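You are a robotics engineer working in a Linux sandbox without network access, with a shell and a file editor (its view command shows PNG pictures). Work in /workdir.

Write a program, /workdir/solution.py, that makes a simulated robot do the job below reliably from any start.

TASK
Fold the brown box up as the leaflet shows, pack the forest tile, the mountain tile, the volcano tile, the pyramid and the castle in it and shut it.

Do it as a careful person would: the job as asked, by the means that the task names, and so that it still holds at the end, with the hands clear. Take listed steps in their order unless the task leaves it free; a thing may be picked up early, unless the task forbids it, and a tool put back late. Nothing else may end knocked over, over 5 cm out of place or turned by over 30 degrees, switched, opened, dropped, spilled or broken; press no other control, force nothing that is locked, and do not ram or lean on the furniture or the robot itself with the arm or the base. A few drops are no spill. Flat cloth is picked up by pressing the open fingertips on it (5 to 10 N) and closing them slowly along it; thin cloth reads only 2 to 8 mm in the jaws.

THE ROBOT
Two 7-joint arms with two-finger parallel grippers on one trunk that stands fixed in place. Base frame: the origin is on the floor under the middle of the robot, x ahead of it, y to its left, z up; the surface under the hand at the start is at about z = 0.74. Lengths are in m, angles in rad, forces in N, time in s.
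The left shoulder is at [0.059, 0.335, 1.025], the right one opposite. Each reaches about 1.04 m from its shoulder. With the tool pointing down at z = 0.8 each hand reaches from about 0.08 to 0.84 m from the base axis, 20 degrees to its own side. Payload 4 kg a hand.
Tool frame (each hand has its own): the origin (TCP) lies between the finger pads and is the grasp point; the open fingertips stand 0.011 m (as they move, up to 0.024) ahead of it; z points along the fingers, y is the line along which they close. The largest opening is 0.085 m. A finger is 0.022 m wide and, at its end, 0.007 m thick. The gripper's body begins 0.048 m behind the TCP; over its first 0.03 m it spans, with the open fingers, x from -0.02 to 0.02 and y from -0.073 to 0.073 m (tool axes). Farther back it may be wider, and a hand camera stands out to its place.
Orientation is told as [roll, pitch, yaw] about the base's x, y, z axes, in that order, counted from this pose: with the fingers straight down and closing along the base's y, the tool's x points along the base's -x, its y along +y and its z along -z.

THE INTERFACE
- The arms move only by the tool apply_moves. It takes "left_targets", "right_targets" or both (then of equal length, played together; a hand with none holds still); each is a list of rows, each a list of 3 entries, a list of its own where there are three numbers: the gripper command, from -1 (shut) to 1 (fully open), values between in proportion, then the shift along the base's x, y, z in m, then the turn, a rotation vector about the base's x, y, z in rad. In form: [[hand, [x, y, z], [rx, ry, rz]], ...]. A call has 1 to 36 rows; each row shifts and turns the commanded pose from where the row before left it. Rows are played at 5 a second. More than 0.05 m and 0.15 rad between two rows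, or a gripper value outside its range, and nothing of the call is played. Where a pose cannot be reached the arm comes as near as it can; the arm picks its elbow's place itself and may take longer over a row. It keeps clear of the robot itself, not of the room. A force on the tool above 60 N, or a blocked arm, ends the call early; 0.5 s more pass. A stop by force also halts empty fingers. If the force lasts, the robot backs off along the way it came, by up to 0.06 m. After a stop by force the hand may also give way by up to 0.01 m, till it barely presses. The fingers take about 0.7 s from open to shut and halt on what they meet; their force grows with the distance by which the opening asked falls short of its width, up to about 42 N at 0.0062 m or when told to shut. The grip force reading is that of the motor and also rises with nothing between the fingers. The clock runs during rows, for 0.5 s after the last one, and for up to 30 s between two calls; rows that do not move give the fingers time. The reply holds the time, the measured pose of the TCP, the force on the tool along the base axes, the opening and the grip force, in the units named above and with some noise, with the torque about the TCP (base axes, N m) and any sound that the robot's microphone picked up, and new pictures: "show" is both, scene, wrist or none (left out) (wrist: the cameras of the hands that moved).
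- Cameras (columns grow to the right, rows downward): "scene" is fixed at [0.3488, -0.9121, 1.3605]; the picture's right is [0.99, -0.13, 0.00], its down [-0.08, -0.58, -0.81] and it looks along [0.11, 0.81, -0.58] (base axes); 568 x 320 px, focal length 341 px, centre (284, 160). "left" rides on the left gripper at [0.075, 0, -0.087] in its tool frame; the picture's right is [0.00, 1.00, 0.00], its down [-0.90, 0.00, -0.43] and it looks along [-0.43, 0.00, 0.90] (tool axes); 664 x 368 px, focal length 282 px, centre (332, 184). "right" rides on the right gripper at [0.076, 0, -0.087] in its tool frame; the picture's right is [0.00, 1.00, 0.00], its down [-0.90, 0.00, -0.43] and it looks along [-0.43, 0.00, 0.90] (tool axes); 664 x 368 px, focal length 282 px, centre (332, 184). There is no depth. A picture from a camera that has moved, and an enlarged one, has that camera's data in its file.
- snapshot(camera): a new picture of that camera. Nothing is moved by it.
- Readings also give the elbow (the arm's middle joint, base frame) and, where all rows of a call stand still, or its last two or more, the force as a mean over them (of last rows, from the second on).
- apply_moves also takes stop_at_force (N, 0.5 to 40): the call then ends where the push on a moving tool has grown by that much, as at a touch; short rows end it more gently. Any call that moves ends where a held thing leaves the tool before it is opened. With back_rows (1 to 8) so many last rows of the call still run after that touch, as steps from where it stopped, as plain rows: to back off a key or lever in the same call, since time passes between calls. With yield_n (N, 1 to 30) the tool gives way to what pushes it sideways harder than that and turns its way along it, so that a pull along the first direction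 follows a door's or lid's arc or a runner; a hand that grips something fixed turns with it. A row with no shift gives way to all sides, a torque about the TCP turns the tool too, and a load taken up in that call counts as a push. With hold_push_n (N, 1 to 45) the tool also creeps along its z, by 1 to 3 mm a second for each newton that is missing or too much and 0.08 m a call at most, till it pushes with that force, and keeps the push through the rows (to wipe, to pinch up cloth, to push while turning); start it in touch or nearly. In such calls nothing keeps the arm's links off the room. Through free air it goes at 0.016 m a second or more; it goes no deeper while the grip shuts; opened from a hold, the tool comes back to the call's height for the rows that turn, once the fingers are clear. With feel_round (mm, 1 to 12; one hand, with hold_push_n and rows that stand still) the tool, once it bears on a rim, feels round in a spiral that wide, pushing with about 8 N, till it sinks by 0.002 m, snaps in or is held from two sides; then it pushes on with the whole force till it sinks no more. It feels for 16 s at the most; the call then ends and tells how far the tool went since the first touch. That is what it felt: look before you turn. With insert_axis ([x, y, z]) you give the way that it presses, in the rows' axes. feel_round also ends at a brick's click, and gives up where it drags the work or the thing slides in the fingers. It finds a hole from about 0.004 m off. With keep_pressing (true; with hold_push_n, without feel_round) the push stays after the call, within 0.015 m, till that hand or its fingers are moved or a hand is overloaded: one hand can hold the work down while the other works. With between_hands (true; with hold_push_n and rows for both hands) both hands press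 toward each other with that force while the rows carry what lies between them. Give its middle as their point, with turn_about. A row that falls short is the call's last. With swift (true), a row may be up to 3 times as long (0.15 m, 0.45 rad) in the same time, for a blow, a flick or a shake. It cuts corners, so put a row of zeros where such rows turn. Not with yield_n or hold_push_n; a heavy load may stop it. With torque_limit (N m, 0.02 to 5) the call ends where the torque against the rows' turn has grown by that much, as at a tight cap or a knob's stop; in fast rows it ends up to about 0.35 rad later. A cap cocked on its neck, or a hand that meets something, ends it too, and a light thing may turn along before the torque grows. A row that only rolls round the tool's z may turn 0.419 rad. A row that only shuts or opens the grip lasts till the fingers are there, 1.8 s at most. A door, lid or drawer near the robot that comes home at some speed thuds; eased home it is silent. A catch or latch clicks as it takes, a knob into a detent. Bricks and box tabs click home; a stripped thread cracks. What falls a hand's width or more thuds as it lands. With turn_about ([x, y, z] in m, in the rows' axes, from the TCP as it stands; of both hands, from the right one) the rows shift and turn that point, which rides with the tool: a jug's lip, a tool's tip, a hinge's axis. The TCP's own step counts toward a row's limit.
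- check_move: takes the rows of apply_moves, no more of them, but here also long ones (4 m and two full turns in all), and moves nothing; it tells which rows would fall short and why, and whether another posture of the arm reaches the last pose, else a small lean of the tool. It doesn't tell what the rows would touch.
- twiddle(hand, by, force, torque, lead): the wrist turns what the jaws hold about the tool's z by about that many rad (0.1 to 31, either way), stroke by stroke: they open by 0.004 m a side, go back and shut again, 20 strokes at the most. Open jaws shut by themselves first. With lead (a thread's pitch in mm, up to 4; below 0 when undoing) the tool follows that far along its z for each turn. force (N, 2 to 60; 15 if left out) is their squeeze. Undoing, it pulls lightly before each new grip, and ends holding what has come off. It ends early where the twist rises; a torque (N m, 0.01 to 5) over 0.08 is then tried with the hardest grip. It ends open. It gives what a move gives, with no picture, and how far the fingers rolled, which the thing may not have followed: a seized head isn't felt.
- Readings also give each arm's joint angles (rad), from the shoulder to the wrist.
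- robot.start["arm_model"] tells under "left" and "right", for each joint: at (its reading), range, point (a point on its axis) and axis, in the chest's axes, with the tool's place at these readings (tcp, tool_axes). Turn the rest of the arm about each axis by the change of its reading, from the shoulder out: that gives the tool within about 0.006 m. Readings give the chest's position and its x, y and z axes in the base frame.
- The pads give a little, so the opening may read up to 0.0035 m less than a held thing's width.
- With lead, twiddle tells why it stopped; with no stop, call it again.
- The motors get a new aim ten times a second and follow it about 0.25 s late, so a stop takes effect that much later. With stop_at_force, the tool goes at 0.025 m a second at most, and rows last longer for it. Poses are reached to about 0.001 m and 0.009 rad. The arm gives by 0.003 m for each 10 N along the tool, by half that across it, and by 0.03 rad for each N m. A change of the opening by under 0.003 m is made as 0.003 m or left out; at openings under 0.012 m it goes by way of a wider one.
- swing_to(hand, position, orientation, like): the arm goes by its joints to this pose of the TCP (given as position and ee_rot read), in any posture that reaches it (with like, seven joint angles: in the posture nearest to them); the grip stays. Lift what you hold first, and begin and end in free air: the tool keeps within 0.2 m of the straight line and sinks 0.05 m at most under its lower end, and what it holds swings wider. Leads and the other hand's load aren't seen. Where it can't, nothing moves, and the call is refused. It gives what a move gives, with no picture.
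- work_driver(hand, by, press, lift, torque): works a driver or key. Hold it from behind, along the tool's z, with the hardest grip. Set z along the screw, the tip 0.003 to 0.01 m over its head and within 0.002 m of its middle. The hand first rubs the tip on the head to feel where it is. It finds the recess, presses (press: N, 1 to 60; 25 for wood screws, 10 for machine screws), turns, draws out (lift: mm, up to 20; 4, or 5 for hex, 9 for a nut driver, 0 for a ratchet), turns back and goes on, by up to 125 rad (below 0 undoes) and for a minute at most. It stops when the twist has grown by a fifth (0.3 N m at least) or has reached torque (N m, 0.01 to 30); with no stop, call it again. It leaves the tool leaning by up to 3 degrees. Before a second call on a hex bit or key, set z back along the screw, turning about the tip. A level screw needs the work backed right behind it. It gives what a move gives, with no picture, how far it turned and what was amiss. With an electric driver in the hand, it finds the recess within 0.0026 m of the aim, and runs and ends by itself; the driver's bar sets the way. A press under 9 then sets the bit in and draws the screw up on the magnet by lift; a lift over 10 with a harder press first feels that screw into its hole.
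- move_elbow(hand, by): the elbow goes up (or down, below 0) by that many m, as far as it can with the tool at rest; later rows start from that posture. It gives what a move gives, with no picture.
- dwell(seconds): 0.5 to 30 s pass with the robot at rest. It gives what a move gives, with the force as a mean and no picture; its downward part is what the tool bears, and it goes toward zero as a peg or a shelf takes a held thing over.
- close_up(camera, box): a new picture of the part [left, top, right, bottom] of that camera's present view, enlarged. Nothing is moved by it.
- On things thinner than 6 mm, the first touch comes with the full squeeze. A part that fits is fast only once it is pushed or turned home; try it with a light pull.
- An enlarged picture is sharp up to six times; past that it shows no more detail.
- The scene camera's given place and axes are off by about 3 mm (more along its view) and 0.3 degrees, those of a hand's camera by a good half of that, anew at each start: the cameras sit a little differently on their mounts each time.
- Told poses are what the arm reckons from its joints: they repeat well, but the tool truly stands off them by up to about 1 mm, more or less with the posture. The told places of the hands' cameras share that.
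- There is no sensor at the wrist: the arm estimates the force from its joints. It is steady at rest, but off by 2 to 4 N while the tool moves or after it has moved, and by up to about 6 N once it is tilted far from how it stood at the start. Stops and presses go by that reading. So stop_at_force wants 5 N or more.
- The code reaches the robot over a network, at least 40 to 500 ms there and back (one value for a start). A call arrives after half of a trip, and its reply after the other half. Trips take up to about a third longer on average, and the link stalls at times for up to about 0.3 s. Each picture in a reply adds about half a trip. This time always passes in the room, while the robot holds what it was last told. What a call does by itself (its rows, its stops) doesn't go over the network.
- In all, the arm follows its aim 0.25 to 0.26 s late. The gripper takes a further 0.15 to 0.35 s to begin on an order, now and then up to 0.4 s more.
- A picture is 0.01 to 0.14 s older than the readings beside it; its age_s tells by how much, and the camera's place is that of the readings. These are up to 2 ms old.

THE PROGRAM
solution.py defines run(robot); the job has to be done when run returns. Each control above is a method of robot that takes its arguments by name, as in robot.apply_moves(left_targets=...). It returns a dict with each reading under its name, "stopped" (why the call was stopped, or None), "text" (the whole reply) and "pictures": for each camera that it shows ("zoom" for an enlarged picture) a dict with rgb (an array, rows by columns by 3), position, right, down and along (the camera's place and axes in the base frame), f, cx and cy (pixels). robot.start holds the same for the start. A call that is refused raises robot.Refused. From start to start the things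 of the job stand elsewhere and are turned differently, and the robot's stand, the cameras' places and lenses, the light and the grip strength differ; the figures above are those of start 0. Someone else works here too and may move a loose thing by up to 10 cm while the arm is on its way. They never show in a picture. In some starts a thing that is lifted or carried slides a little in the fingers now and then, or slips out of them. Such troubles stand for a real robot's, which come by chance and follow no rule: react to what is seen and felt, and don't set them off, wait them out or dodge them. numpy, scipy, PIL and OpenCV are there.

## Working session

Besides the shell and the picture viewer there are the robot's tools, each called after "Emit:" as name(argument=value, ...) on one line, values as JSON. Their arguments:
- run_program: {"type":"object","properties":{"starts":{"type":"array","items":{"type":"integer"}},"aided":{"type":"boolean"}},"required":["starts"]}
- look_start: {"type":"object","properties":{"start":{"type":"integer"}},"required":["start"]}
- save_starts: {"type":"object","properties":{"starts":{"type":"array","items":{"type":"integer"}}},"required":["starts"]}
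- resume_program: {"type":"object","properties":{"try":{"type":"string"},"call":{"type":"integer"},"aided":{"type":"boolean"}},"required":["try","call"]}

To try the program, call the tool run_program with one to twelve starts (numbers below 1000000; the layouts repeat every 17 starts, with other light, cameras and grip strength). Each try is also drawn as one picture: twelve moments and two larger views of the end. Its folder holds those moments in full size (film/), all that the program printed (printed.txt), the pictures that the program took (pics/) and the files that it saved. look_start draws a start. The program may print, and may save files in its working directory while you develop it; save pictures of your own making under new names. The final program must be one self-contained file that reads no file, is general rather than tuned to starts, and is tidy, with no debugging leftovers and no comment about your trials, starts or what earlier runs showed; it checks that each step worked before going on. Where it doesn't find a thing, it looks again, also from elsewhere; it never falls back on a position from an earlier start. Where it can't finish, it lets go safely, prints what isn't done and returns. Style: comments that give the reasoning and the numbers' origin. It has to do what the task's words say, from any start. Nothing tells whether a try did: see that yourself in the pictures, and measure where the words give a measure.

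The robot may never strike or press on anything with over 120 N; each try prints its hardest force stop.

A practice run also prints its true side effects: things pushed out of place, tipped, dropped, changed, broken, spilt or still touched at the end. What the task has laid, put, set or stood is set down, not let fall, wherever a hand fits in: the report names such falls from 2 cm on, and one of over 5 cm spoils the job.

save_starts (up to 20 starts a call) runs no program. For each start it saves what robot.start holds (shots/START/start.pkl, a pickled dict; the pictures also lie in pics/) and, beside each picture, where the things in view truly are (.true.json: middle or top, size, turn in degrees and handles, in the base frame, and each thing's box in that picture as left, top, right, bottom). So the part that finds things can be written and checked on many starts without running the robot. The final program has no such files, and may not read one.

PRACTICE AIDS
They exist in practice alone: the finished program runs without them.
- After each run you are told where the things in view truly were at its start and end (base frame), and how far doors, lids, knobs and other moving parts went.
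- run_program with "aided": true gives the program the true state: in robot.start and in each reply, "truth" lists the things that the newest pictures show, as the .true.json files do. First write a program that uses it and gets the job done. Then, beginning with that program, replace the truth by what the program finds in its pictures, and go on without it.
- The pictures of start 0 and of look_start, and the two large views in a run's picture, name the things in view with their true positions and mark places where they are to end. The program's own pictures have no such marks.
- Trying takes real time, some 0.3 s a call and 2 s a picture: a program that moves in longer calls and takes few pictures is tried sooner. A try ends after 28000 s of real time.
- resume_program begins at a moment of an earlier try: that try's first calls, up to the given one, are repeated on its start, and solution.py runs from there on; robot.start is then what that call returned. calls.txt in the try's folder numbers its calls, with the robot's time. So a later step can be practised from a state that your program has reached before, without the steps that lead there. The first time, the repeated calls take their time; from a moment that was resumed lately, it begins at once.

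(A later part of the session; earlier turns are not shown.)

Emit:
resume_program(try="096_start220", call=409, aided=true)

```text
start 220: the program ran to its end; ended at 835 s after 4 calls; force stops 0; side effects: none; picture: runs/101_start220/film.png
truly, at the start (base frame, m): brown box middle [0.392, -0.079, 0.741], turned 164.0 degrees; forest tile middle [0.336, 0.368, 0.756], turned 73.0 degrees; brown box inside top [0.392, -0.081, 0.743], turned 164.0 degrees; mountain tile middle [0.311, 0.287, 0.756], turned 73.0 degrees; volcano tile middle [0.287, 0.205, 0.756], turned 73.0 degrees; pyramid middle [0.401, 0.307, 0.756], turned 73.0 degrees; castle middle [0.375, 0.22, 0.756], turned 73.0 degrees; flannel middle [0.576, 0.45, 0.756], its own corners [[0.692, 0.5, 0.741], [0.628, 0.417, 0.741], [0.498, 0.381, 0.741], [0.502, 0.531, 0.741]], 33% lying open; brown box front wall middle [0.421, 0.023, 0.741], turned to -0.0 degrees (shut 90.0, open 0.0); brown box wall top middle [0.429, 0.05, 0.741], turned to -0.0 degrees (shut 90.0, open 0.0); brown box right front ear middle [0.305, 0.057, 0.741], turned to -0.0 degrees (shut 90.0, open 0.0); brown box inner wall middle [0.436, 0.076, 0.741], turned to 0.0 degrees (shut 90.0, open 0.0); brown box right side middle [0.276, -0.046, 0.741], turned to 0.0 degrees (shut 90.0, open 0.0); brown box left front ear middle [0.538, -0.009, 0.741], turned to -0.0 degrees (shut 90.0, open 0.0); brown box left side middle [0.509, -0.112, 0.741], turned to 0.0 degrees (shut 90.0, open 0.0); brown box back wall middle [0.363, -0.181, 0.741], turned to -0.0 degrees (shut 90.0, open 0.0)
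truly, at the end (base frame, m): brown box inside top [0.473, 0.012, 0.743], turned -176.0 degrees; brown box wall top middle [0.468, 0.092, 0.791], turned to 88.3 degrees (shut 90.0, open 0.0); brown box front wall middle [0.468, 0.096, 0.766], turned to 89.4 degrees (shut 90.0, open 0.0); brown box inner wall middle [0.468, 0.088, 0.767], turned to 90.9 degrees (shut 90.0, open 0.0); brown box lid flap middle [0.469, 0.083, 0.764], turned to 95.3 degrees (shut 90.0, open 0.0); brown box lid middle [0.474, 0.009, 0.787], turned to 92.1 degrees (shut 90.0, open 0.0); brown box left front ear middle [0.535, 0.097, 0.766], turned to 89.6 degrees (shut 90.0, open 0.0); brown box back wall middle [0.479, -0.067, 0.766], turned to 90.5 degrees (shut 90.0, open 0.0); brown box right lid wing middle [0.381, 0.005, 0.768], turned to 87.8 degrees (shut 90.0, open 0.0); brown box right side middle [0.377, 0.007, 0.766], turned to 89.5 degrees (shut 90.0, open 0.0); brown box left lid wing middle [0.566, 0.018, 0.768], turned to 87.8 degrees (shut 90.0, open 0.0); brown box left side middle [0.57, 0.02, 0.766], turned to 89.5 degrees (shut 90.0, open 0.0); tile board middle [0.349, 0.275, 0.743], turned 163.0 degrees; box leaflet middle [0.768, -0.089, 0.873], turned -85.0 degrees; flannel middle [0.576, 0.45, 0.756], its own corners [[0.692, 0.5, 0.741], [0.628, 0.417, 0.741], [0.498, 0.381, 0.741], [0.502, 0.531, 0.741]], 33% lying open
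truly, parts that move: brown box front wall turns from 90 (shut) to 0 (open) degrees: -0 at the start, -0.2 to 90.6 on the way, 89.4 at the end; brown box wall top turns from 90 (shut) to 0 (open) degrees: -0 at the start, -0.1 to 90.1 on the way, 88.3 at the end; brown box right front ear turns from 90 (shut) to 0 (open) degrees: -0 at the start, -27.9 to 147.8 on the way, 89.6 at the end; brown box inner wall turns from 90 (shut) to 0 (open) degrees: 0 at the start, 0 to 130.7 on the way, 90.9 at the end; brown box right side turns from 90 (shut) to 0 (open) degrees: 0 at the start, 0 to 146.5 on the way, 89.5 at the end; brown box left front ear turns from 90 (shut) to 0 (open) degrees: -0 at the start, -27.9 to 147.8 on the way, 89.6 at the end; brown box left side turns from 90 (shut) to 0 (open) degrees: 0 at the start, 0 to 146.7 on the way, 89.5 at the end; brown box back wall turns from 90 (shut) to 0 (open) degrees: -0 at the start, -0.8 to 90.5 on the way, 90.5 at the end
[]
[{'name': 'brown box lid flap', 'centre': [0.469, 0.083, 0.764], 'handles': [[0.469, 0.081, 0.751]], 'moves': 'turns', 'axis': [-1.0, -0.07, 0.0], 'pivot': [0.469, 0.085, 0.784], 'now': 95.3, 'shut_open': [90.0, 0.0]}]
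[{'name': 'brown box lid flap', 'centre': [0.469, 0.083, 0.764], 'handles': [[0.469, 0.081, 0.751]], 'moves': 'turns', 'axis': [-1.0, -0.07, 0.0], 'pivot': [0.469, 0.085, 0.784], 'now': 95.3, 'shut_open': [90.0, 0.0]}]
[{'name': 'brown box lid flap', 'centre': [0.469, 0.083, 0.764], 'handles': [[0.469, 0.081, 0.751]], 'moves': 'turns', 'axis': [-1.0, -0.07, 0.0], 'pivot': [0.469, 0.085, 0.784], 'now': 95.3, 'shut_open': [90.0, 0.0]}]
```

```bash
cd /workdir && cp /tmp/final4.py solution.py && cmp solution.py runs/098_start234/solution.py && echo restored
```

```text
restored
```

Emit:
run_program(starts=[4101,4102,4103,4104,4105,4106,4107,4108,4109,4110,4111,4112])

```text
start 4101: the program ran to its end; ended at 773 s after 373 calls; force stops 0; side effects: none; picture: runs/102_start4101/film.png
truly, at the start (base frame, m): brown box middle [0.57, -0.208, 0.741], turned -157.0 degrees; forest tile middle [0.476, 0.101, 0.756], turned -178.0 degrees; brown box inside top [0.571, -0.209, 0.743], turned -157.0 degrees; mountain tile middle [0.561, 0.104, 0.756], turned -178.0 degrees; volcano tile middle [0.646, 0.107, 0.756], turned -178.0 degrees; pyramid middle [0.513, 0.182, 0.756], turned -178.0 degrees; castle middle [0.603, 0.185, 0.756], turned -178.0 degrees; tile board middle [0.56, 0.144, 0.743], turned -88.0 degrees; brown box right side middle [0.459, -0.255, 0.741], turned to 0.0 degrees (shut 90.0, open 0.0); brown box front wall middle [0.529, -0.11, 0.741], turned to -0.0 degrees (shut 90.0, open 0.0); brown box right front ear middle [0.417, -0.156, 0.741], turned to -0.0 degrees (shut 90.0, open 0.0); brown box wall top middle [0.518, -0.084, 0.741], turned to -0.0 degrees (shut 90.0, open 0.0); brown box inner wall middle [0.507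, -0.059, 0.741], turned to 0.0 degrees (shut 90.0, open 0.0); brown box back wall middle [0.612, -0.305, 0.741], turned to -0.0 degrees (shut 90.0, open 0.0); brown box right back ear middle [0.501, -0.352, 0.741], turned to 0.0 degrees (shut 90.0, open 0.0); brown box left side middle [0.682, -0.16, 0.741], turned to 0.0 degrees (shut 90.0, open 0.0)
truly, at the end (base frame, m): brown box middle [0.575, -0.094, 0.741], turned -177.0 degrees; brown box inside top [0.575, -0.096, 0.743], turned -177.0 degrees; brown box wall top middle [0.571, -0.016, 0.791], turned to 89.6 degrees (shut 90.0, open 0.0); brown box lid middle [0.575, -0.099, 0.787], turned to 92.1 degrees (shut 90.0, open 0.0); brown box inner wall middle [0.571, -0.02, 0.766], turned to 89.5 degrees (shut 90.0, open 0.0); brown box front wall middle [0.57, -0.012, 0.766], turned to 89.4 degrees (shut 90.0, open 0.0); brown box back wall middle [0.58, -0.175, 0.766], turned to 90.5 degrees (shut 90.0, open 0.0); brown box lid flap middle [0.571, -0.026, 0.764], turned to 97.7 degrees (shut 90.0, open 0.0); brown box right lid wing middle [0.483, -0.102, 0.768], turned to 87.8 degrees (shut 90.0, open 0.0); brown box right side middle [0.479, -0.1, 0.766], turned to 89.5 degrees (shut 90.0, open 0.0); brown box left lid wing middle [0.668, -0.091, 0.768], turned to 87.8 degrees (shut 90.0, open 0.0); brown box left side middle [0.672, -0.089, 0.766], turned to 89.5 degrees (shut 90.0, open 0.0); brown box left front ear middle [0.638, -0.012, 0.766], turned to 89.6 degrees (shut 90.0, open 0.0); tile board middle [0.56, 0.144, 0.743], turned -88.0 degrees; box leaflet middle [0.948, -0.197, 0.873], turned -87.0 degrees
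truly, parts that move: brown box right side turns from 90 (shut) to 0 (open) degrees: 0 at the start, 0 to 148.2 on the way, 89.5 at the end; brown box front wall turns from 90 (shut) to 0 (open) degrees: -0 at the start, -0.2 to 90.6 on the way, 89.4 at the end; brown box right front ear turns from 90 (shut) to 0 (open) degrees: -0 at the start, -34.6 to 148.1 on the way, 89.6 at the end; brown box wall top turns from 90 (shut) to 0 (open) degrees: -0 at the start, -0.1 to 91.1 on the way, 89.6 at the end; brown box inner wall turns from 90 (shut) to 0 (open) degrees: 0 at the start, 0 to 130.4 on the way, 89.5 at the end; brown box back wall turns from 90 (shut) to 0 (open) degrees: -0 at the start, -0.7 to 90.5 on the way, 90.5 at the end; brown box right back ear turns from 90 (shut) to 0 (open) degrees: 0 at the start, -34.5 to 147.4 on the way, 90 at the end; brown box left side turns from 90 (shut) to 0 (open) degrees: 0 at the start, 0 to 145.9 on the way, 89.5 at the end
The box is folded, the five tiles are in it and the lid is shut.

start 4102: the program ran to its end; ended at 828 s after 368 calls; force stops 0; side effects: none; picture: runs/102_start4102/film.png
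truly, at the start (base frame, m): brown box middle [0.58, -0.142, 0.741], turned -172.0 degrees; forest tile middle [0.545, 0.089, 0.756], turned 179.0 degrees; brown box inside top [0.58, -0.144, 0.743], turned -172.0 degrees; mountain tile middle [0.63, 0.088, 0.756], turned 179.0 degrees; volcano tile middle [0.715, 0.088, 0.756], turned 179.0 degrees; pyramid middle [0.586, 0.169, 0.756], turned 179.0 degrees; castle middle [0.676, 0.168, 0.756], turned 179.0 degrees; tile board middle [0.63, 0.128, 0.743], turned -91.0 degrees; brown box inner wall middle [0.558, 0.018, 0.741], turned to -0.0 degrees (shut 90.0, open 0.0); brown box wall top middle [0.562, -0.009, 0.741], turned to -0.0 degrees (shut 90.0, open 0.0); brown box right side middle [0.46, -0.158, 0.741], turned to 0.0 degrees (shut 90.0, open 0.0); brown box right back ear middle [0.474, -0.263, 0.741], turned to 0.0 degrees (shut 90.0, open 0.0); brown box front wall middle [0.566, -0.037, 0.741], turned to -0.0 degrees (shut 90.0, open 0.0); brown box right front ear middle [0.446, -0.052, 0.741], turned to -0.0 degrees (shut 90.0, open 0.0); brown box left front ear middle [0.685, -0.02, 0.741], turned to -0.0 degrees (shut 90.0, open 0.0); brown box back wall middle [0.594, -0.248, 0.741], turned to -0.0 degrees (shut 90.0, open 0.0)
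truly, at the end (base frame, m): brown box middle [0.567, -0.087, 0.741], turned -175.0 degrees; brown box inside top [0.568, -0.088, 0.743], turned -175.0 degrees; brown box wall top middle [0.56, -0.008, 0.791], turned to 89.7 degrees (shut 90.0, open 0.0); brown box lid middle [0.568, -0.091, 0.787], turned to 92.2 degrees (shut 90.0, open 0.0); brown box inner wall middle [0.56, -0.012, 0.766], turned to 89.4 degrees (shut 90.0, open 0.0); brown box front wall middle [0.56, -0.005, 0.766], turned to 89.4 degrees (shut 90.0, open 0.0); brown box back wall middle [0.575, -0.168, 0.766], turned to 90.5 degrees (shut 90.0, open 0.0); brown box lid flap middle [0.561, -0.019, 0.764], turned to 97.9 degrees (shut 90.0, open 0.0); brown box right lid wing middle [0.475, -0.098, 0.768], turned to 87.8 degrees (shut 90.0, open 0.0); brown box right side middle [0.471, -0.096, 0.766], turned to 89.5 degrees (shut 90.0, open 0.0); brown box left lid wing middle [0.66, -0.08, 0.768], turned to 87.8 degrees (shut 90.0, open 0.0); brown box left side middle [0.664, -0.078, 0.766], turned to 89.5 degrees (shut 90.0, open 0.0); brown box left front ear middle [0.627, -0.002, 0.766], turned to 89.6 degrees (shut 90.0, open 0.0); tile board middle [0.634, 0.125, 0.743], turned -90.0 degrees; box leaflet middle [0.958, -0.113, 0.873], turned -79.0 degrees
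truly, parts that move: brown box inner wall turns from 90 (shut) to 0 (open) degrees: -0 at the start, -0 to 128.4 on the way, 89.4 at the end; brown box wall top turns from 90 (shut) to 0 (open) degrees: -0 at the start, -0.1 to 91.3 on the way, 89.7 at the end; brown box right side turns from 90 (shut) to 0 (open) degrees: 0 at the start, 0 to 146.7 on the way, 89.5 at the end; brown box right back ear turns from 90 (shut) to 0 (open) degrees: 0 at the start, -27.9 to 147.5 on the way, 90 at the end; brown box front wall turns from 90 (shut) to 0 (open) degrees: -0 at the start, -0.2 to 90.6 on the way, 89.4 at the end; brown box right front ear turns from 90 (shut) to 0 (open) degrees: -0 at the start, -27.9 to 147.8 on the way, 89.6 at the end; brown box left front ear turns from 90 (shut) to 0 (open) degrees: -0 at the start, -27.2 to 147.9 on the way, 89.6 at the end; brown box back wall turns from 90 (shut) to 0 (open) degrees: -0 at the start, -0.6 to 90.5 on the way, 90.5 at the end
The box is folded, the five tiles are in it and the lid is shut.

start 4103: the program ran to its end; ended at 894 s after 394 calls; force stops 0; side effects: none; picture: runs/102_start4103/film.png
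truly, at the start (base frame, m): brown box middle [0.465, -0.225, 0.741], turned -177.0 degrees; forest tile middle [0.509, 0.049, 0.756], turned 174.0 degrees; brown box inside top [0.465, -0.227, 0.743], turned -177.0 degrees; mountain tile middle [0.594, 0.04, 0.756], turned 174.0 degrees; volcano tile middle [0.679, 0.031, 0.756], turned 174.0 degrees; pyramid middle [0.558, 0.124, 0.756], turned 174.0 degrees; castle middle [0.647, 0.115, 0.756], turned 174.0 degrees; tile board middle [0.598, 0.08, 0.743], turned -96.0 degrees; flannel middle [0.676, 0.301, 0.756], its own corners [[0.792, 0.35, 0.741], [0.728, 0.267, 0.741], [0.598, 0.232, 0.741], [0.602, 0.381, 0.741]], 33% lying open; brown box inner wall middle [0.457, -0.064, 0.741], turned to 0.0 degrees (shut 90.0, open 0.0); brown box back wall middle [0.471, -0.332, 0.741], turned to -0.0 degrees (shut 90.0, open 0.0); brown box left side middle [0.586, -0.219, 0.741], turned to 0.0 degrees (shut 90.0, open 0.0); brown box wall top middle [0.458, -0.091, 0.741], turned to -0.0 degrees (shut 90.0, open 0.0); brown box left back ear middle [0.591, -0.325, 0.741], turned to 0.0 degrees (shut 90.0, open 0.0); brown box right side middle [0.344, -0.232, 0.741], turned to 0.0 degrees (shut 90.0, open 0.0); brown box front wall middle [0.46, -0.119, 0.741], turned to -0.0 degrees (shut 90.0, open 0.0)
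truly, at the end (base frame, m): brown box middle [0.502, -0.144, 0.741], turned -176.0 degrees; brown box inside top [0.502, -0.146, 0.743], turned -176.0 degrees; brown box wall top middle [0.497, -0.066, 0.791], turned to 88.4 degrees (shut 90.0, open 0.0); brown box lid middle [0.503, -0.149, 0.787], turned to 92.1 degrees (shut 90.0, open 0.0); brown box inner wall middle [0.498, -0.07, 0.767], turned to 90.8 degrees (shut 90.0, open 0.0); brown box front wall middle [0.497, -0.062, 0.766], turned to 89.4 degrees (shut 90.0, open 0.0); brown box lid flap middle [0.498, -0.075, 0.764], turned to 95.6 degrees (shut 90.0, open 0.0); brown box back wall middle [0.507, -0.225, 0.766], turned to 90.5 degrees (shut 90.0, open 0.0); brown box right lid wing middle [0.41, -0.152, 0.768], turned to 87.8 degrees (shut 90.0, open 0.0); brown box right side middle [0.406, -0.15, 0.766], turned to 89.5 degrees (shut 90.0, open 0.0); brown box left lid wing middle [0.595, -0.141, 0.768], turned to 87.8 degrees (shut 90.0, open 0.0); brown box left side middle [0.599, -0.138, 0.766], turned to 89.5 degrees (shut 90.0, open 0.0); brown box left front ear middle [0.565, -0.062, 0.766], turned to 89.6 degrees (shut 90.0, open 0.0); brown box right back ear middle [0.438, -0.226, 0.766], turned to 90.0 degrees (shut 90.0, open 0.0); box leaflet middle [0.822, -0.316, 0.873], turned -94.0 degrees; tile board middle [0.6, 0.079, 0.743], turned -96.0 degrees
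truly, parts that move: brown box inner wall turns from 90 (shut) to 0 (open) degrees: 0 at the start, 0 to 131.5 on the way, 90.8 at the end; brown box back wall turns from 90 (shut) to 0 (open) degrees: -0 at the start, -0.4 to 90.5 on the way, 90.5 at the end; brown box left side turns from 90 (shut) to 0 (open) degrees: 0 at the start, 0 to 146.4 on the way, 89.5 at the end; brown box wall top turns from 90 (shut) to 0 (open) degrees: -0 at the start, -0.2 to 90.2 on the way, 88.4 at the end; brown box left back ear turns from 90 (shut) to 0 (open) degrees: 0 at the start, -27.9 to 148 on the way, 90 at the end; brown box right side turns from 90 (shut) to 0 (open) degrees: 0 at the start, 0 to 146.6 on the way, 89.5 at the end; brown box front wall turns from 90 (shut) to 0 (open) degrees: -0 at the start, -0.2 to 90.6 on the way, 89.4 at the end; brown box left front ear turns from 90 (shut) to 0 (open) degrees: -0 at the start, -27.9 to 148.1 on the way, 89.6 at the end
The box is folded, the five tiles are in it and the lid is shut.

start 4104: the program ran to its end; ended at 976 s after 379 calls; force stops 0; side effects: none; picture: runs/102_start4104/film.png
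truly, at the start (base frame, m): brown box middle [0.572, -0.273, 0.741], turned -171.0 degrees; forest tile middle [0.789, 0.134, 0.756], turned 0.0 degrees; brown box inside top [0.572, -0.275, 0.743], turned -171.0 degrees; mountain tile middle [0.704, 0.134, 0.756], turned 0.0 degrees; volcano tile middle [0.619, 0.135, 0.756], turned 0.0 degrees; pyramid middle [0.748, 0.054, 0.756], turned 0.0 degrees; castle middle [0.658, 0.055, 0.756], turned 0.0 degrees; brown box right side middle [0.452, -0.291, 0.741], turned to 0.0 degrees (shut 90.0, open 0.0); brown box right back ear middle [0.468, -0.396, 0.741], turned to 0.0 degrees (shut 90.0, open 0.0); brown box back wall middle [0.588, -0.378, 0.741], turned to -0.0 degrees (shut 90.0, open 0.0); brown box right front ear middle [0.436, -0.185, 0.741], turned to -0.0 degrees (shut 90.0, open 0.0); brown box front wall middle [0.556, -0.168, 0.741], turned to -0.0 degrees (shut 90.0, open 0.0); brown box wall top middle [0.551, -0.14, 0.741], turned to -0.0 degrees (shut 90.0, open 0.0); tile board middle [0.703, 0.094, 0.743], turned 90.0 degrees; brown box right lid wing middle [0.494, -0.498, 0.741], turned to 0.0 degrees (shut 90.0, open 0.0); brown box inner wall middle [0.547, -0.113, 0.741], turned to 0.0 degrees (shut 90.0, open 0.0)
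truly, at the end (base frame, m): brown box middle [0.56, -0.092, 0.741], turned -176.0 degrees; brown box inside top [0.56, -0.094, 0.743], turned -176.0 degrees; brown box wall top middle [0.555, -0.014, 0.79], turned to 91.4 degrees (shut 90.0, open 0.0); brown box lid middle [0.56, -0.097, 0.787], turned to 92.2 degrees (shut 90.0, open 0.0); brown box inner wall middle [0.555, -0.018, 0.766], turned to 87.8 degrees (shut 90.0, open 0.0); brown box front wall middle [0.554, -0.011, 0.766], turned to 89.4 degrees (shut 90.0, open 0.0); brown box back wall middle [0.565, -0.174, 0.766], turned to 90.5 degrees (shut 90.0, open 0.0); brown box lid flap middle [0.555, -0.025, 0.764], turned to 97.9 degrees (shut 90.0, open 0.0); brown box right lid wing middle [0.467, -0.101, 0.768], turned to 87.8 degrees (shut 90.0, open 0.0); brown box right side middle [0.463, -0.099, 0.766], turned to 89.5 degrees (shut 90.0, open 0.0); brown box left lid wing middle [0.652, -0.089, 0.768], turned to 87.8 degrees (shut 90.0, open 0.0); brown box left side middle [0.656, -0.086, 0.766], turned to 89.5 degrees (shut 90.0, open 0.0); brown box left front ear middle [0.622, -0.01, 0.766], turned to 89.6 degrees (shut 90.0, open 0.0); tile board middle [0.704, 0.094, 0.743], turned 90.0 degrees; box leaflet middle [0.92, -0.299, 0.873], turned -98.0 degrees
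truly, parts that move: brown box right side turns from 90 (shut) to 0 (open) degrees: 0 at the start, 0 to 146.8 on the way, 89.5 at the end; brown box right back ear turns from 90 (shut) to 0 (open) degrees: 0 at the start, -28.3 to 147.3 on the way, 90 at the end; brown box back wall turns from 90 (shut) to 0 (open) degrees: -0 at the start, -0.6 to 90.5 on the way, 90.5 at the end; brown box right front ear turns from 90 (shut) to 0 (open) degrees: -0 at the start, -28.4 to 147.9 on the way, 89.6 at the end; brown box front wall turns from 90 (shut) to 0 (open) degrees: -0 at the start, -0.2 to 90.7 on the way, 89.4 at the end; brown box wall top turns from 90 (shut) to 0 (open) degrees: -0 at the start, -0.1 to 92.2 on the way, 91.4 at the end; brown box right lid wing turns from 90 (shut) to 0 (open) degrees: 0 at the start, 0 to 97.9 on the way, 87.8 at the end; brown box inner wall turns from 90 (shut) to 0 (open) degrees: 0 at the start, 0 to 128.8 on the way, 87.8 at the end
The box is folded, the five tiles are in it and the lid is shut.

start 4105: the program ran to its end; ended at 810 s after 377 calls; force stops 0; side effects: none; picture: runs/102_start4105/film.png
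truly, at the start (base frame, m): brown box middle [0.462, -0.128, 0.741], turned 174.0 degrees; forest tile middle [0.596, 0.245, 0.756], turned 3.0 degrees; brown box inside top [0.462, -0.13, 0.743], turned 174.0 degrees; mountain tile middle [0.511, 0.241, 0.756], turned 3.0 degrees; volcano tile middle [0.427, 0.236, 0.756], turned 3.0 degrees; pyramid middle [0.561, 0.163, 0.756], turned 3.0 degrees; castle middle [0.471, 0.158, 0.756], turned 3.0 degrees; flannel middle [0.676, 0.401, 0.756], its own corners [[0.792, 0.45, 0.741], [0.728, 0.367, 0.741], [0.597, 0.332, 0.741], [0.602, 0.481, 0.741]], 33% lying open; tile board middle [0.514, 0.201, 0.743], turned 93.0 degrees; brown box front wall middle [0.473, -0.023, 0.741], turned to -0.0 degrees (shut 90.0, open 0.0); brown box right side middle [0.342, -0.116, 0.741], turned to 0.0 degrees (shut 90.0, open 0.0); brown box wall top middle [0.476, 0.005, 0.741], turned to -0.0 degrees (shut 90.0, open 0.0); brown box back wall middle [0.451, -0.234, 0.741], turned to -0.0 degrees (shut 90.0, open 0.0); brown box right front ear middle [0.353, -0.009, 0.741], turned to -0.0 degrees (shut 90.0, open 0.0); brown box left side middle [0.583, -0.141, 0.741], turned to 0.0 degrees (shut 90.0, open 0.0); brown box inner wall middle [0.479, 0.032, 0.741], turned to -0.0 degrees (shut 90.0, open 0.0)
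truly, at the end (base frame, m): brown box middle [0.491, -0.079, 0.741], turned -176.0 degrees; brown box inside top [0.491, -0.081, 0.743], turned -176.0 degrees; brown box wall top middle [0.485, -0.001, 0.791], turned to 89.1 degrees (shut 90.0, open 0.0); brown box lid middle [0.492, -0.084, 0.787], turned to 92.2 degrees (shut 90.0, open 0.0); brown box inner wall middle [0.486, -0.004, 0.767], turned to 90.1 degrees (shut 90.0, open 0.0); brown box front wall middle [0.485, 0.003, 0.766], turned to 89.4 degrees (shut 90.0, open 0.0); brown box back wall middle [0.497, -0.16, 0.766], turned to 90.5 degrees (shut 90.0, open 0.0); brown box lid flap middle [0.486, -0.012, 0.764], turned to 98.9 degrees (shut 90.0, open 0.0); brown box right lid wing middle [0.399, -0.088, 0.768], turned to 87.8 degrees (shut 90.0, open 0.0); brown box right side middle [0.395, -0.086, 0.766], turned to 89.5 degrees (shut 90.0, open 0.0); brown box left lid wing middle [0.584, -0.074, 0.768], turned to 87.8 degrees (shut 90.0, open 0.0); brown box left side middle [0.588, -0.072, 0.766], turned to 89.5 degrees (shut 90.0, open 0.0); brown box left front ear middle [0.553, 0.004, 0.766], turned to 89.6 degrees (shut 90.0, open 0.0); tile board middle [0.514, 0.201, 0.743], turned 93.0 degrees; box leaflet middle [0.868, -0.005, 0.873], turned -104.0 degrees
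truly, parts that move: brown box front wall turns from 90 (shut) to 0 (open) degrees: -0 at the start, -0.2 to 90.6 on the way, 89.4 at the end; brown box right side turns from 90 (shut) to 0 (open) degrees: 0 at the start, 0 to 146.7 on the way, 89.5 at the end; brown box wall top turns from 90 (shut) to 0 (open) degrees: -0 at the start, -0.1 to 90.9 on the way, 89.1 at the end; brown box back wall turns from 90 (shut) to 0 (open) degrees: -0 at the start, -0.4 to 90.5 on the way, 90.5 at the end; brown box right front ear turns from 90 (shut) to 0 (open) degrees: -0 at the start, -27.9 to 147.8 on the way, 89.6 at the end; brown box left side turns from 90 (shut) to 0 (open) degrees: 0 at the start, 0 to 146.6 on the way, 89.5 at the end; brown box inner wall turns from 90 (shut) to 0 (open) degrees: -0 at the start, -0 to 130.8 on the way, 90.1 at the end; brown box left back ear turns from 90 (shut) to 0 (open) degrees: 0 at the start, -27.9 to 148.1 on the way, 90 at the end
The box is folded, the five tiles are in it and the lid is shut.

start 4106: the program ran to its end; ended at 782 s after 389 calls; force stops 0; side effects: none; picture: runs/102_start4106/film.png
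truly, at the start (base frame, m): brown box middle [0.584, -0.223, 0.741], turned -161.0 degrees; forest tile middle [0.416, 0.054, 0.756], turned -171.0 degrees; brown box inside top [0.585, -0.224, 0.743], turned -161.0 degrees; mountain tile middle [0.5, 0.066, 0.756], turned -171.0 degrees; volcano tile middle [0.585, 0.079, 0.756], turned -171.0 degrees; pyramid middle [0.444, 0.139, 0.756], turned -171.0 degrees; castle middle [0.533, 0.152, 0.756], turned -171.0 degrees; brown box right side middle [0.47, -0.261, 0.741], turned to 0.0 degrees (shut 90.0, open 0.0); brown box right front ear middle [0.435, -0.16, 0.741], turned to -0.0 degrees (shut 90.0, open 0.0); brown box front wall middle [0.55, -0.122, 0.741], turned to -0.0 degrees (shut 90.0, open 0.0); brown box wall top middle [0.541, -0.096, 0.741], turned to -0.0 degrees (shut 90.0, open 0.0); brown box inner wall middle [0.533, -0.07, 0.741], turned to 0.0 degrees (shut 90.0, open 0.0); tile board middle [0.495, 0.106, 0.743], turned -81.0 degrees; brown box right back ear middle [0.504, -0.362, 0.741], turned to 0.0 degrees (shut 90.0, open 0.0); brown box back wall middle [0.618, -0.323, 0.741], turned to -0.0 degrees (shut 90.0, open 0.0); flannel middle [0.726, 0.35, 0.756], its own corners [[0.842, 0.4, 0.741], [0.778, 0.317, 0.741], [0.648, 0.281, 0.741], [0.652, 0.431, 0.741]], 33% lying open
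truly, at the end (base frame, m): brown box middle [0.522, -0.123, 0.741], turned -177.0 degrees; brown box inside top [0.522, -0.125, 0.743], turned -177.0 degrees; brown box wall top middle [0.517, -0.045, 0.791], turned to 87.6 degrees (shut 90.0, open 0.0); brown box lid middle [0.522, -0.128, 0.787], turned to 92.1 degrees (shut 90.0, open 0.0); brown box inner wall middle [0.517, -0.049, 0.767], turned to 91.5 degrees (shut 90.0, open 0.0); brown box front wall middle [0.517, -0.041, 0.766], turned to 89.4 degrees (shut 90.0, open 0.0); brown box lid flap middle [0.518, -0.055, 0.764], turned to 97.3 degrees (shut 90.0, open 0.0); brown box back wall middle [0.527, -0.204, 0.766], turned to 90.5 degrees (shut 90.0, open 0.0); brown box right lid wing middle [0.429, -0.131, 0.768], turned to 87.8 degrees (shut 90.0, open 0.0); brown box right side middle [0.425, -0.129, 0.766], turned to 89.5 degrees (shut 90.0, open 0.0); brown box left lid wing middle [0.614, -0.12, 0.768], turned to 87.8 degrees (shut 90.0, open 0.0); brown box left side middle [0.618, -0.117, 0.766], turned to 89.5 degrees (shut 90.0, open 0.0); brown box left front ear middle [0.584, -0.041, 0.766], turned to 89.6 degrees (shut 90.0, open 0.0); tile board middle [0.493, 0.106, 0.743], turned -81.0 degrees; box leaflet middle [0.913, -0.108, 0.873], turned -90.0 degrees
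truly, parts that move: brown box right side turns from 90 (shut) to 0 (open) degrees: 0 at the start, 0 to 146.8 on the way, 89.5 at the end; brown box right front ear turns from 90 (shut) to 0 (open) degrees: -0 at the start, -28.1 to 147.9 on the way, 89.6 at the end; brown box front wall turns from 90 (shut) to 0 (open) degrees: -0 at the start, -0.2 to 90.7 on the way, 89.4 at the end; brown box wall top turns from 90 (shut) to 0 (open) degrees: -0 at the start, -0.2 to 88.4 on the way, 87.6 at the end; brown box inner wall turns from 90 (shut) to 0 (open) degrees: 0 at the start, 0 to 129.2 on the way, 91.5 at the end; brown box right back ear turns from 90 (shut) to 0 (open) degrees: 0 at the start, -28 to 148.8 on the way, 90 at the end; brown box back wall turns from 90 (shut) to 0 (open) degrees: -0 at the start, -0.7 to 90.5 on the way, 90.5 at the end; brown box left side turns from 90 (shut) to 0 (open) degrees: 0 at the start, 0 to 146.5 on the way, 89.5 at the end
The box is folded, the five tiles are in it and the lid is shut.

start 4107: the program ran to its end; ended at 792 s after 356 calls; force stops 0; side effects: none; picture: runs/102_start4107/film.png
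truly, at the start (base frame, m): brown box middle [0.502, -0.045, 0.741], turned 179.0 degrees; forest tile middle [0.377, 0.359, 0.756], turned 113.0 degrees; brown box inside top [0.502, -0.047, 0.743], turned 179.0 degrees; mountain tile middle [0.41, 0.281, 0.756], turned 113.0 degrees; volcano tile middle [0.443, 0.203, 0.756], turned 113.0 degrees; pyramid middle [0.466, 0.354, 0.756], turned 113.0 degrees; castle middle [0.501, 0.271, 0.756], turned 113.0 degrees; brown box right side middle [0.381, -0.043, 0.741], turned to 0.0 degrees (shut 90.0, open 0.0); brown box right front ear middle [0.383, 0.064, 0.741], turned to -0.0 degrees (shut 90.0, open 0.0); brown box front wall middle [0.504, 0.061, 0.741], turned to -0.0 degrees (shut 90.0, open 0.0); brown box right back ear middle [0.38, -0.149, 0.741], turned to 0.0 degrees (shut 90.0, open 0.0); brown box wall top middle [0.504, 0.089, 0.741], turned to -0.0 degrees (shut 90.0, open 0.0); brown box inner wall middle [0.505, 0.116, 0.741], turned to -0.0 degrees (shut 90.0, open 0.0); brown box back wall middle [0.501, -0.152, 0.741], turned to -0.0 degrees (shut 90.0, open 0.0); brown box left side middle [0.624, -0.047, 0.741], turned to 0.0 degrees (shut 90.0, open 0.0); brown box left front ear middle [0.625, 0.06, 0.741], turned to -0.0 degrees (shut 90.0, open 0.0)
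truly, at the end (base frame, m): brown box middle [0.506, -0.042, 0.741], turned -177.0 degrees; brown box inside top [0.506, -0.044, 0.743], turned -177.0 degrees; brown box wall top middle [0.502, 0.036, 0.79], turned to 91.9 degrees (shut 90.0, open 0.0); brown box lid middle [0.507, -0.047, 0.787], turned to 92.1 degrees (shut 90.0, open 0.0); brown box inner wall middle [0.502, 0.033, 0.766], turned to 87.3 degrees (shut 90.0, open 0.0); brown box front wall middle [0.502, 0.04, 0.766], turned to 89.4 degrees (shut 90.0, open 0.0); brown box back wall middle [0.511, -0.123, 0.766], turned to 90.5 degrees (shut 90.0, open 0.0); brown box lid flap middle [0.502, 0.027, 0.764], turned to 95.7 degrees (shut 90.0, open 0.0); brown box right lid wing middle [0.414, -0.05, 0.768], turned to 87.8 degrees (shut 90.0, open 0.0); brown box right side middle [0.41, -0.048, 0.766], turned to 89.5 degrees (shut 90.0, open 0.0); brown box left lid wing middle [0.599, -0.039, 0.768], turned to 87.8 degrees (shut 90.0, open 0.0); brown box left side middle [0.603, -0.037, 0.766], turned to 89.5 degrees (shut 90.0, open 0.0); brown box left front ear middle [0.569, 0.04, 0.766], turned to 89.6 degrees (shut 90.0, open 0.0); brown box right back ear middle [0.442, -0.124, 0.766], turned to 90.0 degrees (shut 90.0, open 0.0); box leaflet middle [0.842, -0.156, 0.873], turned -88.0 degrees; tile board middle [0.447, 0.297, 0.743], turned -157.0 degrees
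truly, parts that move: brown box right side turns from 90 (shut) to 0 (open) degrees: 0 at the start, 0 to 146.6 on the way, 89.5 at the end; brown box right front ear turns from 90 (shut) to 0 (open) degrees: -0 at the start, -27.9 to 148 on the way, 89.6 at the end; brown box front wall turns from 90 (shut) to 0 (open) degrees: -0 at the start, -0.2 to 90.7 on the way, 89.4 at the end; brown box right back ear turns from 90 (shut) to 0 (open) degrees: 0 at the start, -27.9 to 148 on the way, 90 at the end; brown box wall top turns from 90 (shut) to 0 (open) degrees: -0 at the start, -0.2 to 92.4 on the way, 91.9 at the end; brown box inner wall turns from 90 (shut) to 0 (open) degrees: -0 at the start, -0 to 128.6 on the way, 87.3 at the end; brown box back wall turns from 90 (shut) to 0 (open) degrees: -0 at the start, -0.2 to 90.5 on the way, 90.5 at the end; brown box left side turns from 90 (shut) to 0 (open) degrees: 0 at the start, 0 to 146.5 on the way, 89.5 at the end
The box is folded, the five tiles are in it and the lid is shut.

start 4108: the program ran to its end; ended at 906 s after 411 calls; force stops 0; side effects: none; picture: runs/102_start4108/film.png
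truly, at the start (base frame, m): brown box middle [0.515, -0.268, 0.741], turned -144.0 degrees; forest tile middle [0.482, 0.046, 0.756], turned -171.0 degrees; brown box inside top [0.516, -0.269, 0.743], turned -144.0 degrees; mountain tile middle [0.566, 0.059, 0.756], turned -171.0 degrees; volcano tile middle [0.65, 0.072, 0.756], turned -171.0 degrees; pyramid middle [0.509, 0.131, 0.756], turned -171.0 degrees; castle middle [0.598, 0.145, 0.756], turned -171.0 degrees; brown box front wall middle [0.453, -0.182, 0.741], turned to -0.0 degrees (shut 90.0, open 0.0); brown box wall top middle [0.436, -0.159, 0.741], turned to -0.0 degrees (shut 90.0, open 0.0); brown box left front ear middle [0.55, -0.11, 0.741], turned to -0.0 degrees (shut 90.0, open 0.0); brown box inner wall middle [0.42, -0.137, 0.741], turned to 0.0 degrees (shut 90.0, open 0.0); brown box left side middle [0.613, -0.197, 0.741], turned to 0.0 degrees (shut 90.0, open 0.0); brown box right front ear middle [0.354, -0.252, 0.741], turned to -0.0 degrees (shut 90.0, open 0.0); brown box right side middle [0.417, -0.339, 0.741], turned to 0.0 degrees (shut 90.0, open 0.0); brown box back wall middle [0.577, -0.354, 0.741], turned to -0.0 degrees (shut 90.0, open 0.0); brown box left back ear middle [0.675, -0.283, 0.741], turned to 0.0 degrees (shut 90.0, open 0.0)
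truly, at the end (base frame, m): brown box middle [0.503, -0.146, 0.741], turned -175.0 degrees; brown box inside top [0.504, -0.148, 0.743], turned -175.0 degrees; brown box wall top middle [0.497, -0.068, 0.791], turned to 89.9 degrees (shut 90.0, open 0.0); brown box lid middle [0.504, -0.151, 0.787], turned to 92.1 degrees (shut 90.0, open 0.0); brown box inner wall middle [0.497, -0.072, 0.766], turned to 89.2 degrees (shut 90.0, open 0.0); brown box back wall middle [0.51, -0.227, 0.766], turned to 90.5 degrees (shut 90.0, open 0.0); brown box front wall middle [0.497, -0.065, 0.766], turned to 89.4 degrees (shut 90.0, open 0.0); brown box lid flap middle [0.498, -0.078, 0.764], turned to 97.0 degrees (shut 90.0, open 0.0); brown box right lid wing middle [0.411, -0.156, 0.768], turned to 87.8 degrees (shut 90.0, open 0.0); brown box right side middle [0.407, -0.154, 0.766], turned to 89.5 degrees (shut 90.0, open 0.0); brown box left lid wing middle [0.596, -0.141, 0.768], turned to 87.8 degrees (shut 90.0, open 0.0); brown box left side middle [0.6, -0.139, 0.766], turned to 89.5 degrees (shut 90.0, open 0.0); brown box left front ear middle [0.564, -0.063, 0.766], turned to 89.6 degrees (shut 90.0, open 0.0); brown box right back ear middle [0.441, -0.23, 0.766], turned to 90.0 degrees (shut 90.0, open 0.0); tile board middle [0.56, 0.098, 0.743], turned -81.0 degrees; box leaflet middle [0.869, -0.16, 0.873], turned -87.0 degrees
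truly, parts that move: brown box front wall turns from 90 (shut) to 0 (open) degrees: -0 at the start, -0.2 to 90.6 on the way, 89.4 at the end; brown box wall top turns from 90 (shut) to 0 (open) degrees: -0 at the start, -0.1 to 91.4 on the way, 89.9 at the end; brown box left front ear turns from 90 (shut) to 0 (open) degrees: -0 at the start, -27.9 to 148.6 on the way, 89.6 at the end; brown box inner wall turns from 90 (shut) to 0 (open) degrees: 0 at the start, 0 to 131 on the way, 89.2 at the end; brown box left side turns from 90 (shut) to 0 (open) degrees: 0 at the start, 0 to 146.4 on the way, 89.5 at the end; brown box right front ear turns from 90 (shut) to 0 (open) degrees: -0 at the start, -27.9 to 147.6 on the way, 89.6 at the end; brown box right side turns from 90 (shut) to 0 (open) degrees: 0 at the start, 0 to 146.7 on the way, 89.5 at the end; brown box back wall turns from 90 (shut) to 0 (open) degrees: -0 at the start, -1.2 to 90.5 on the way, 90.5 at the end
The box is folded, the five tiles are in it and the lid is shut.

start 4109: the program ran to its end; ended at 872 s after 424 calls; force stops 0; side effects: none; picture: runs/102_start4109/film.png
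truly, at the start (base frame, m): brown box middle [0.441, -0.235, 0.741], turned 155.0 degrees; forest tile middle [0.306, 0.114, 0.756], turned 171.0 degrees; brown box inside top [0.441, -0.236, 0.743], turned 155.0 degrees; mountain tile middle [0.39, 0.101, 0.756], turned 171.0 degrees; volcano tile middle [0.474, 0.087, 0.756], turned 171.0 degrees; pyramid middle [0.358, 0.187, 0.756], turned 171.0 degrees; castle middle [0.447, 0.172, 0.756], turned 171.0 degrees; brown box front wall middle [0.487, -0.139, 0.741], turned to -0.0 degrees (shut 90.0, open 0.0); brown box wall top middle [0.499, -0.114, 0.741], turned to -0.0 degrees (shut 90.0, open 0.0); brown box left front ear middle [0.597, -0.189, 0.741], turned to -0.0 degrees (shut 90.0, open 0.0); brown box left side middle [0.551, -0.287, 0.741], turned to 0.0 degrees (shut 90.0, open 0.0); brown box inner wall middle [0.51, -0.089, 0.741], turned to -0.0 degrees (shut 90.0, open 0.0); tile board middle [0.396, 0.14, 0.743], turned -99.0 degrees; brown box back wall middle [0.396, -0.331, 0.741], turned to -0.0 degrees (shut 90.0, open 0.0); brown box right front ear middle [0.378, -0.086, 0.741], turned to -0.0 degrees (shut 90.0, open 0.0); brown box right side middle [0.332, -0.183, 0.741], turned to 0.0 degrees (shut 90.0, open 0.0)
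truly, at the end (base frame, m): brown box middle [0.485, -0.162, 0.741], turned -174.0 degrees; brown box inside top [0.485, -0.164, 0.743], turned -174.0 degrees; brown box wall top middle [0.477, -0.084, 0.791], turned to 89.4 degrees (shut 90.0, open 0.0); brown box lid middle [0.486, -0.167, 0.787], turned to 92.1 degrees (shut 90.0, open 0.0); brown box inner wall middle [0.477, -0.088, 0.766], turned to 89.8 degrees (shut 90.0, open 0.0); brown box front wall middle [0.476, -0.081, 0.766], turned to 89.4 degrees (shut 90.0, open 0.0); brown box back wall middle [0.494, -0.243, 0.766], turned to 90.5 degrees (shut 90.0, open 0.0); brown box lid flap middle [0.478, -0.095, 0.764], turned to 97.4 degrees (shut 90.0, open 0.0); brown box right lid wing middle [0.393, -0.175, 0.768], turned to 87.8 degrees (shut 90.0, open 0.0); brown box right side middle [0.389, -0.173, 0.766], turned to 89.5 degrees (shut 90.0, open 0.0); brown box left lid wing middle [0.578, -0.154, 0.768], turned to 87.8 degrees (shut 90.0, open 0.0); brown box left side middle [0.581, -0.152, 0.766], turned to 89.5 degrees (shut 90.0, open 0.0); brown box left front ear middle [0.544, -0.077, 0.766], turned to 89.6 degrees (shut 90.0, open 0.0); box leaflet middle [0.781, -0.077, 0.873], turned -77.0 degrees; tile board middle [0.396, 0.14, 0.743], turned -99.0 degrees
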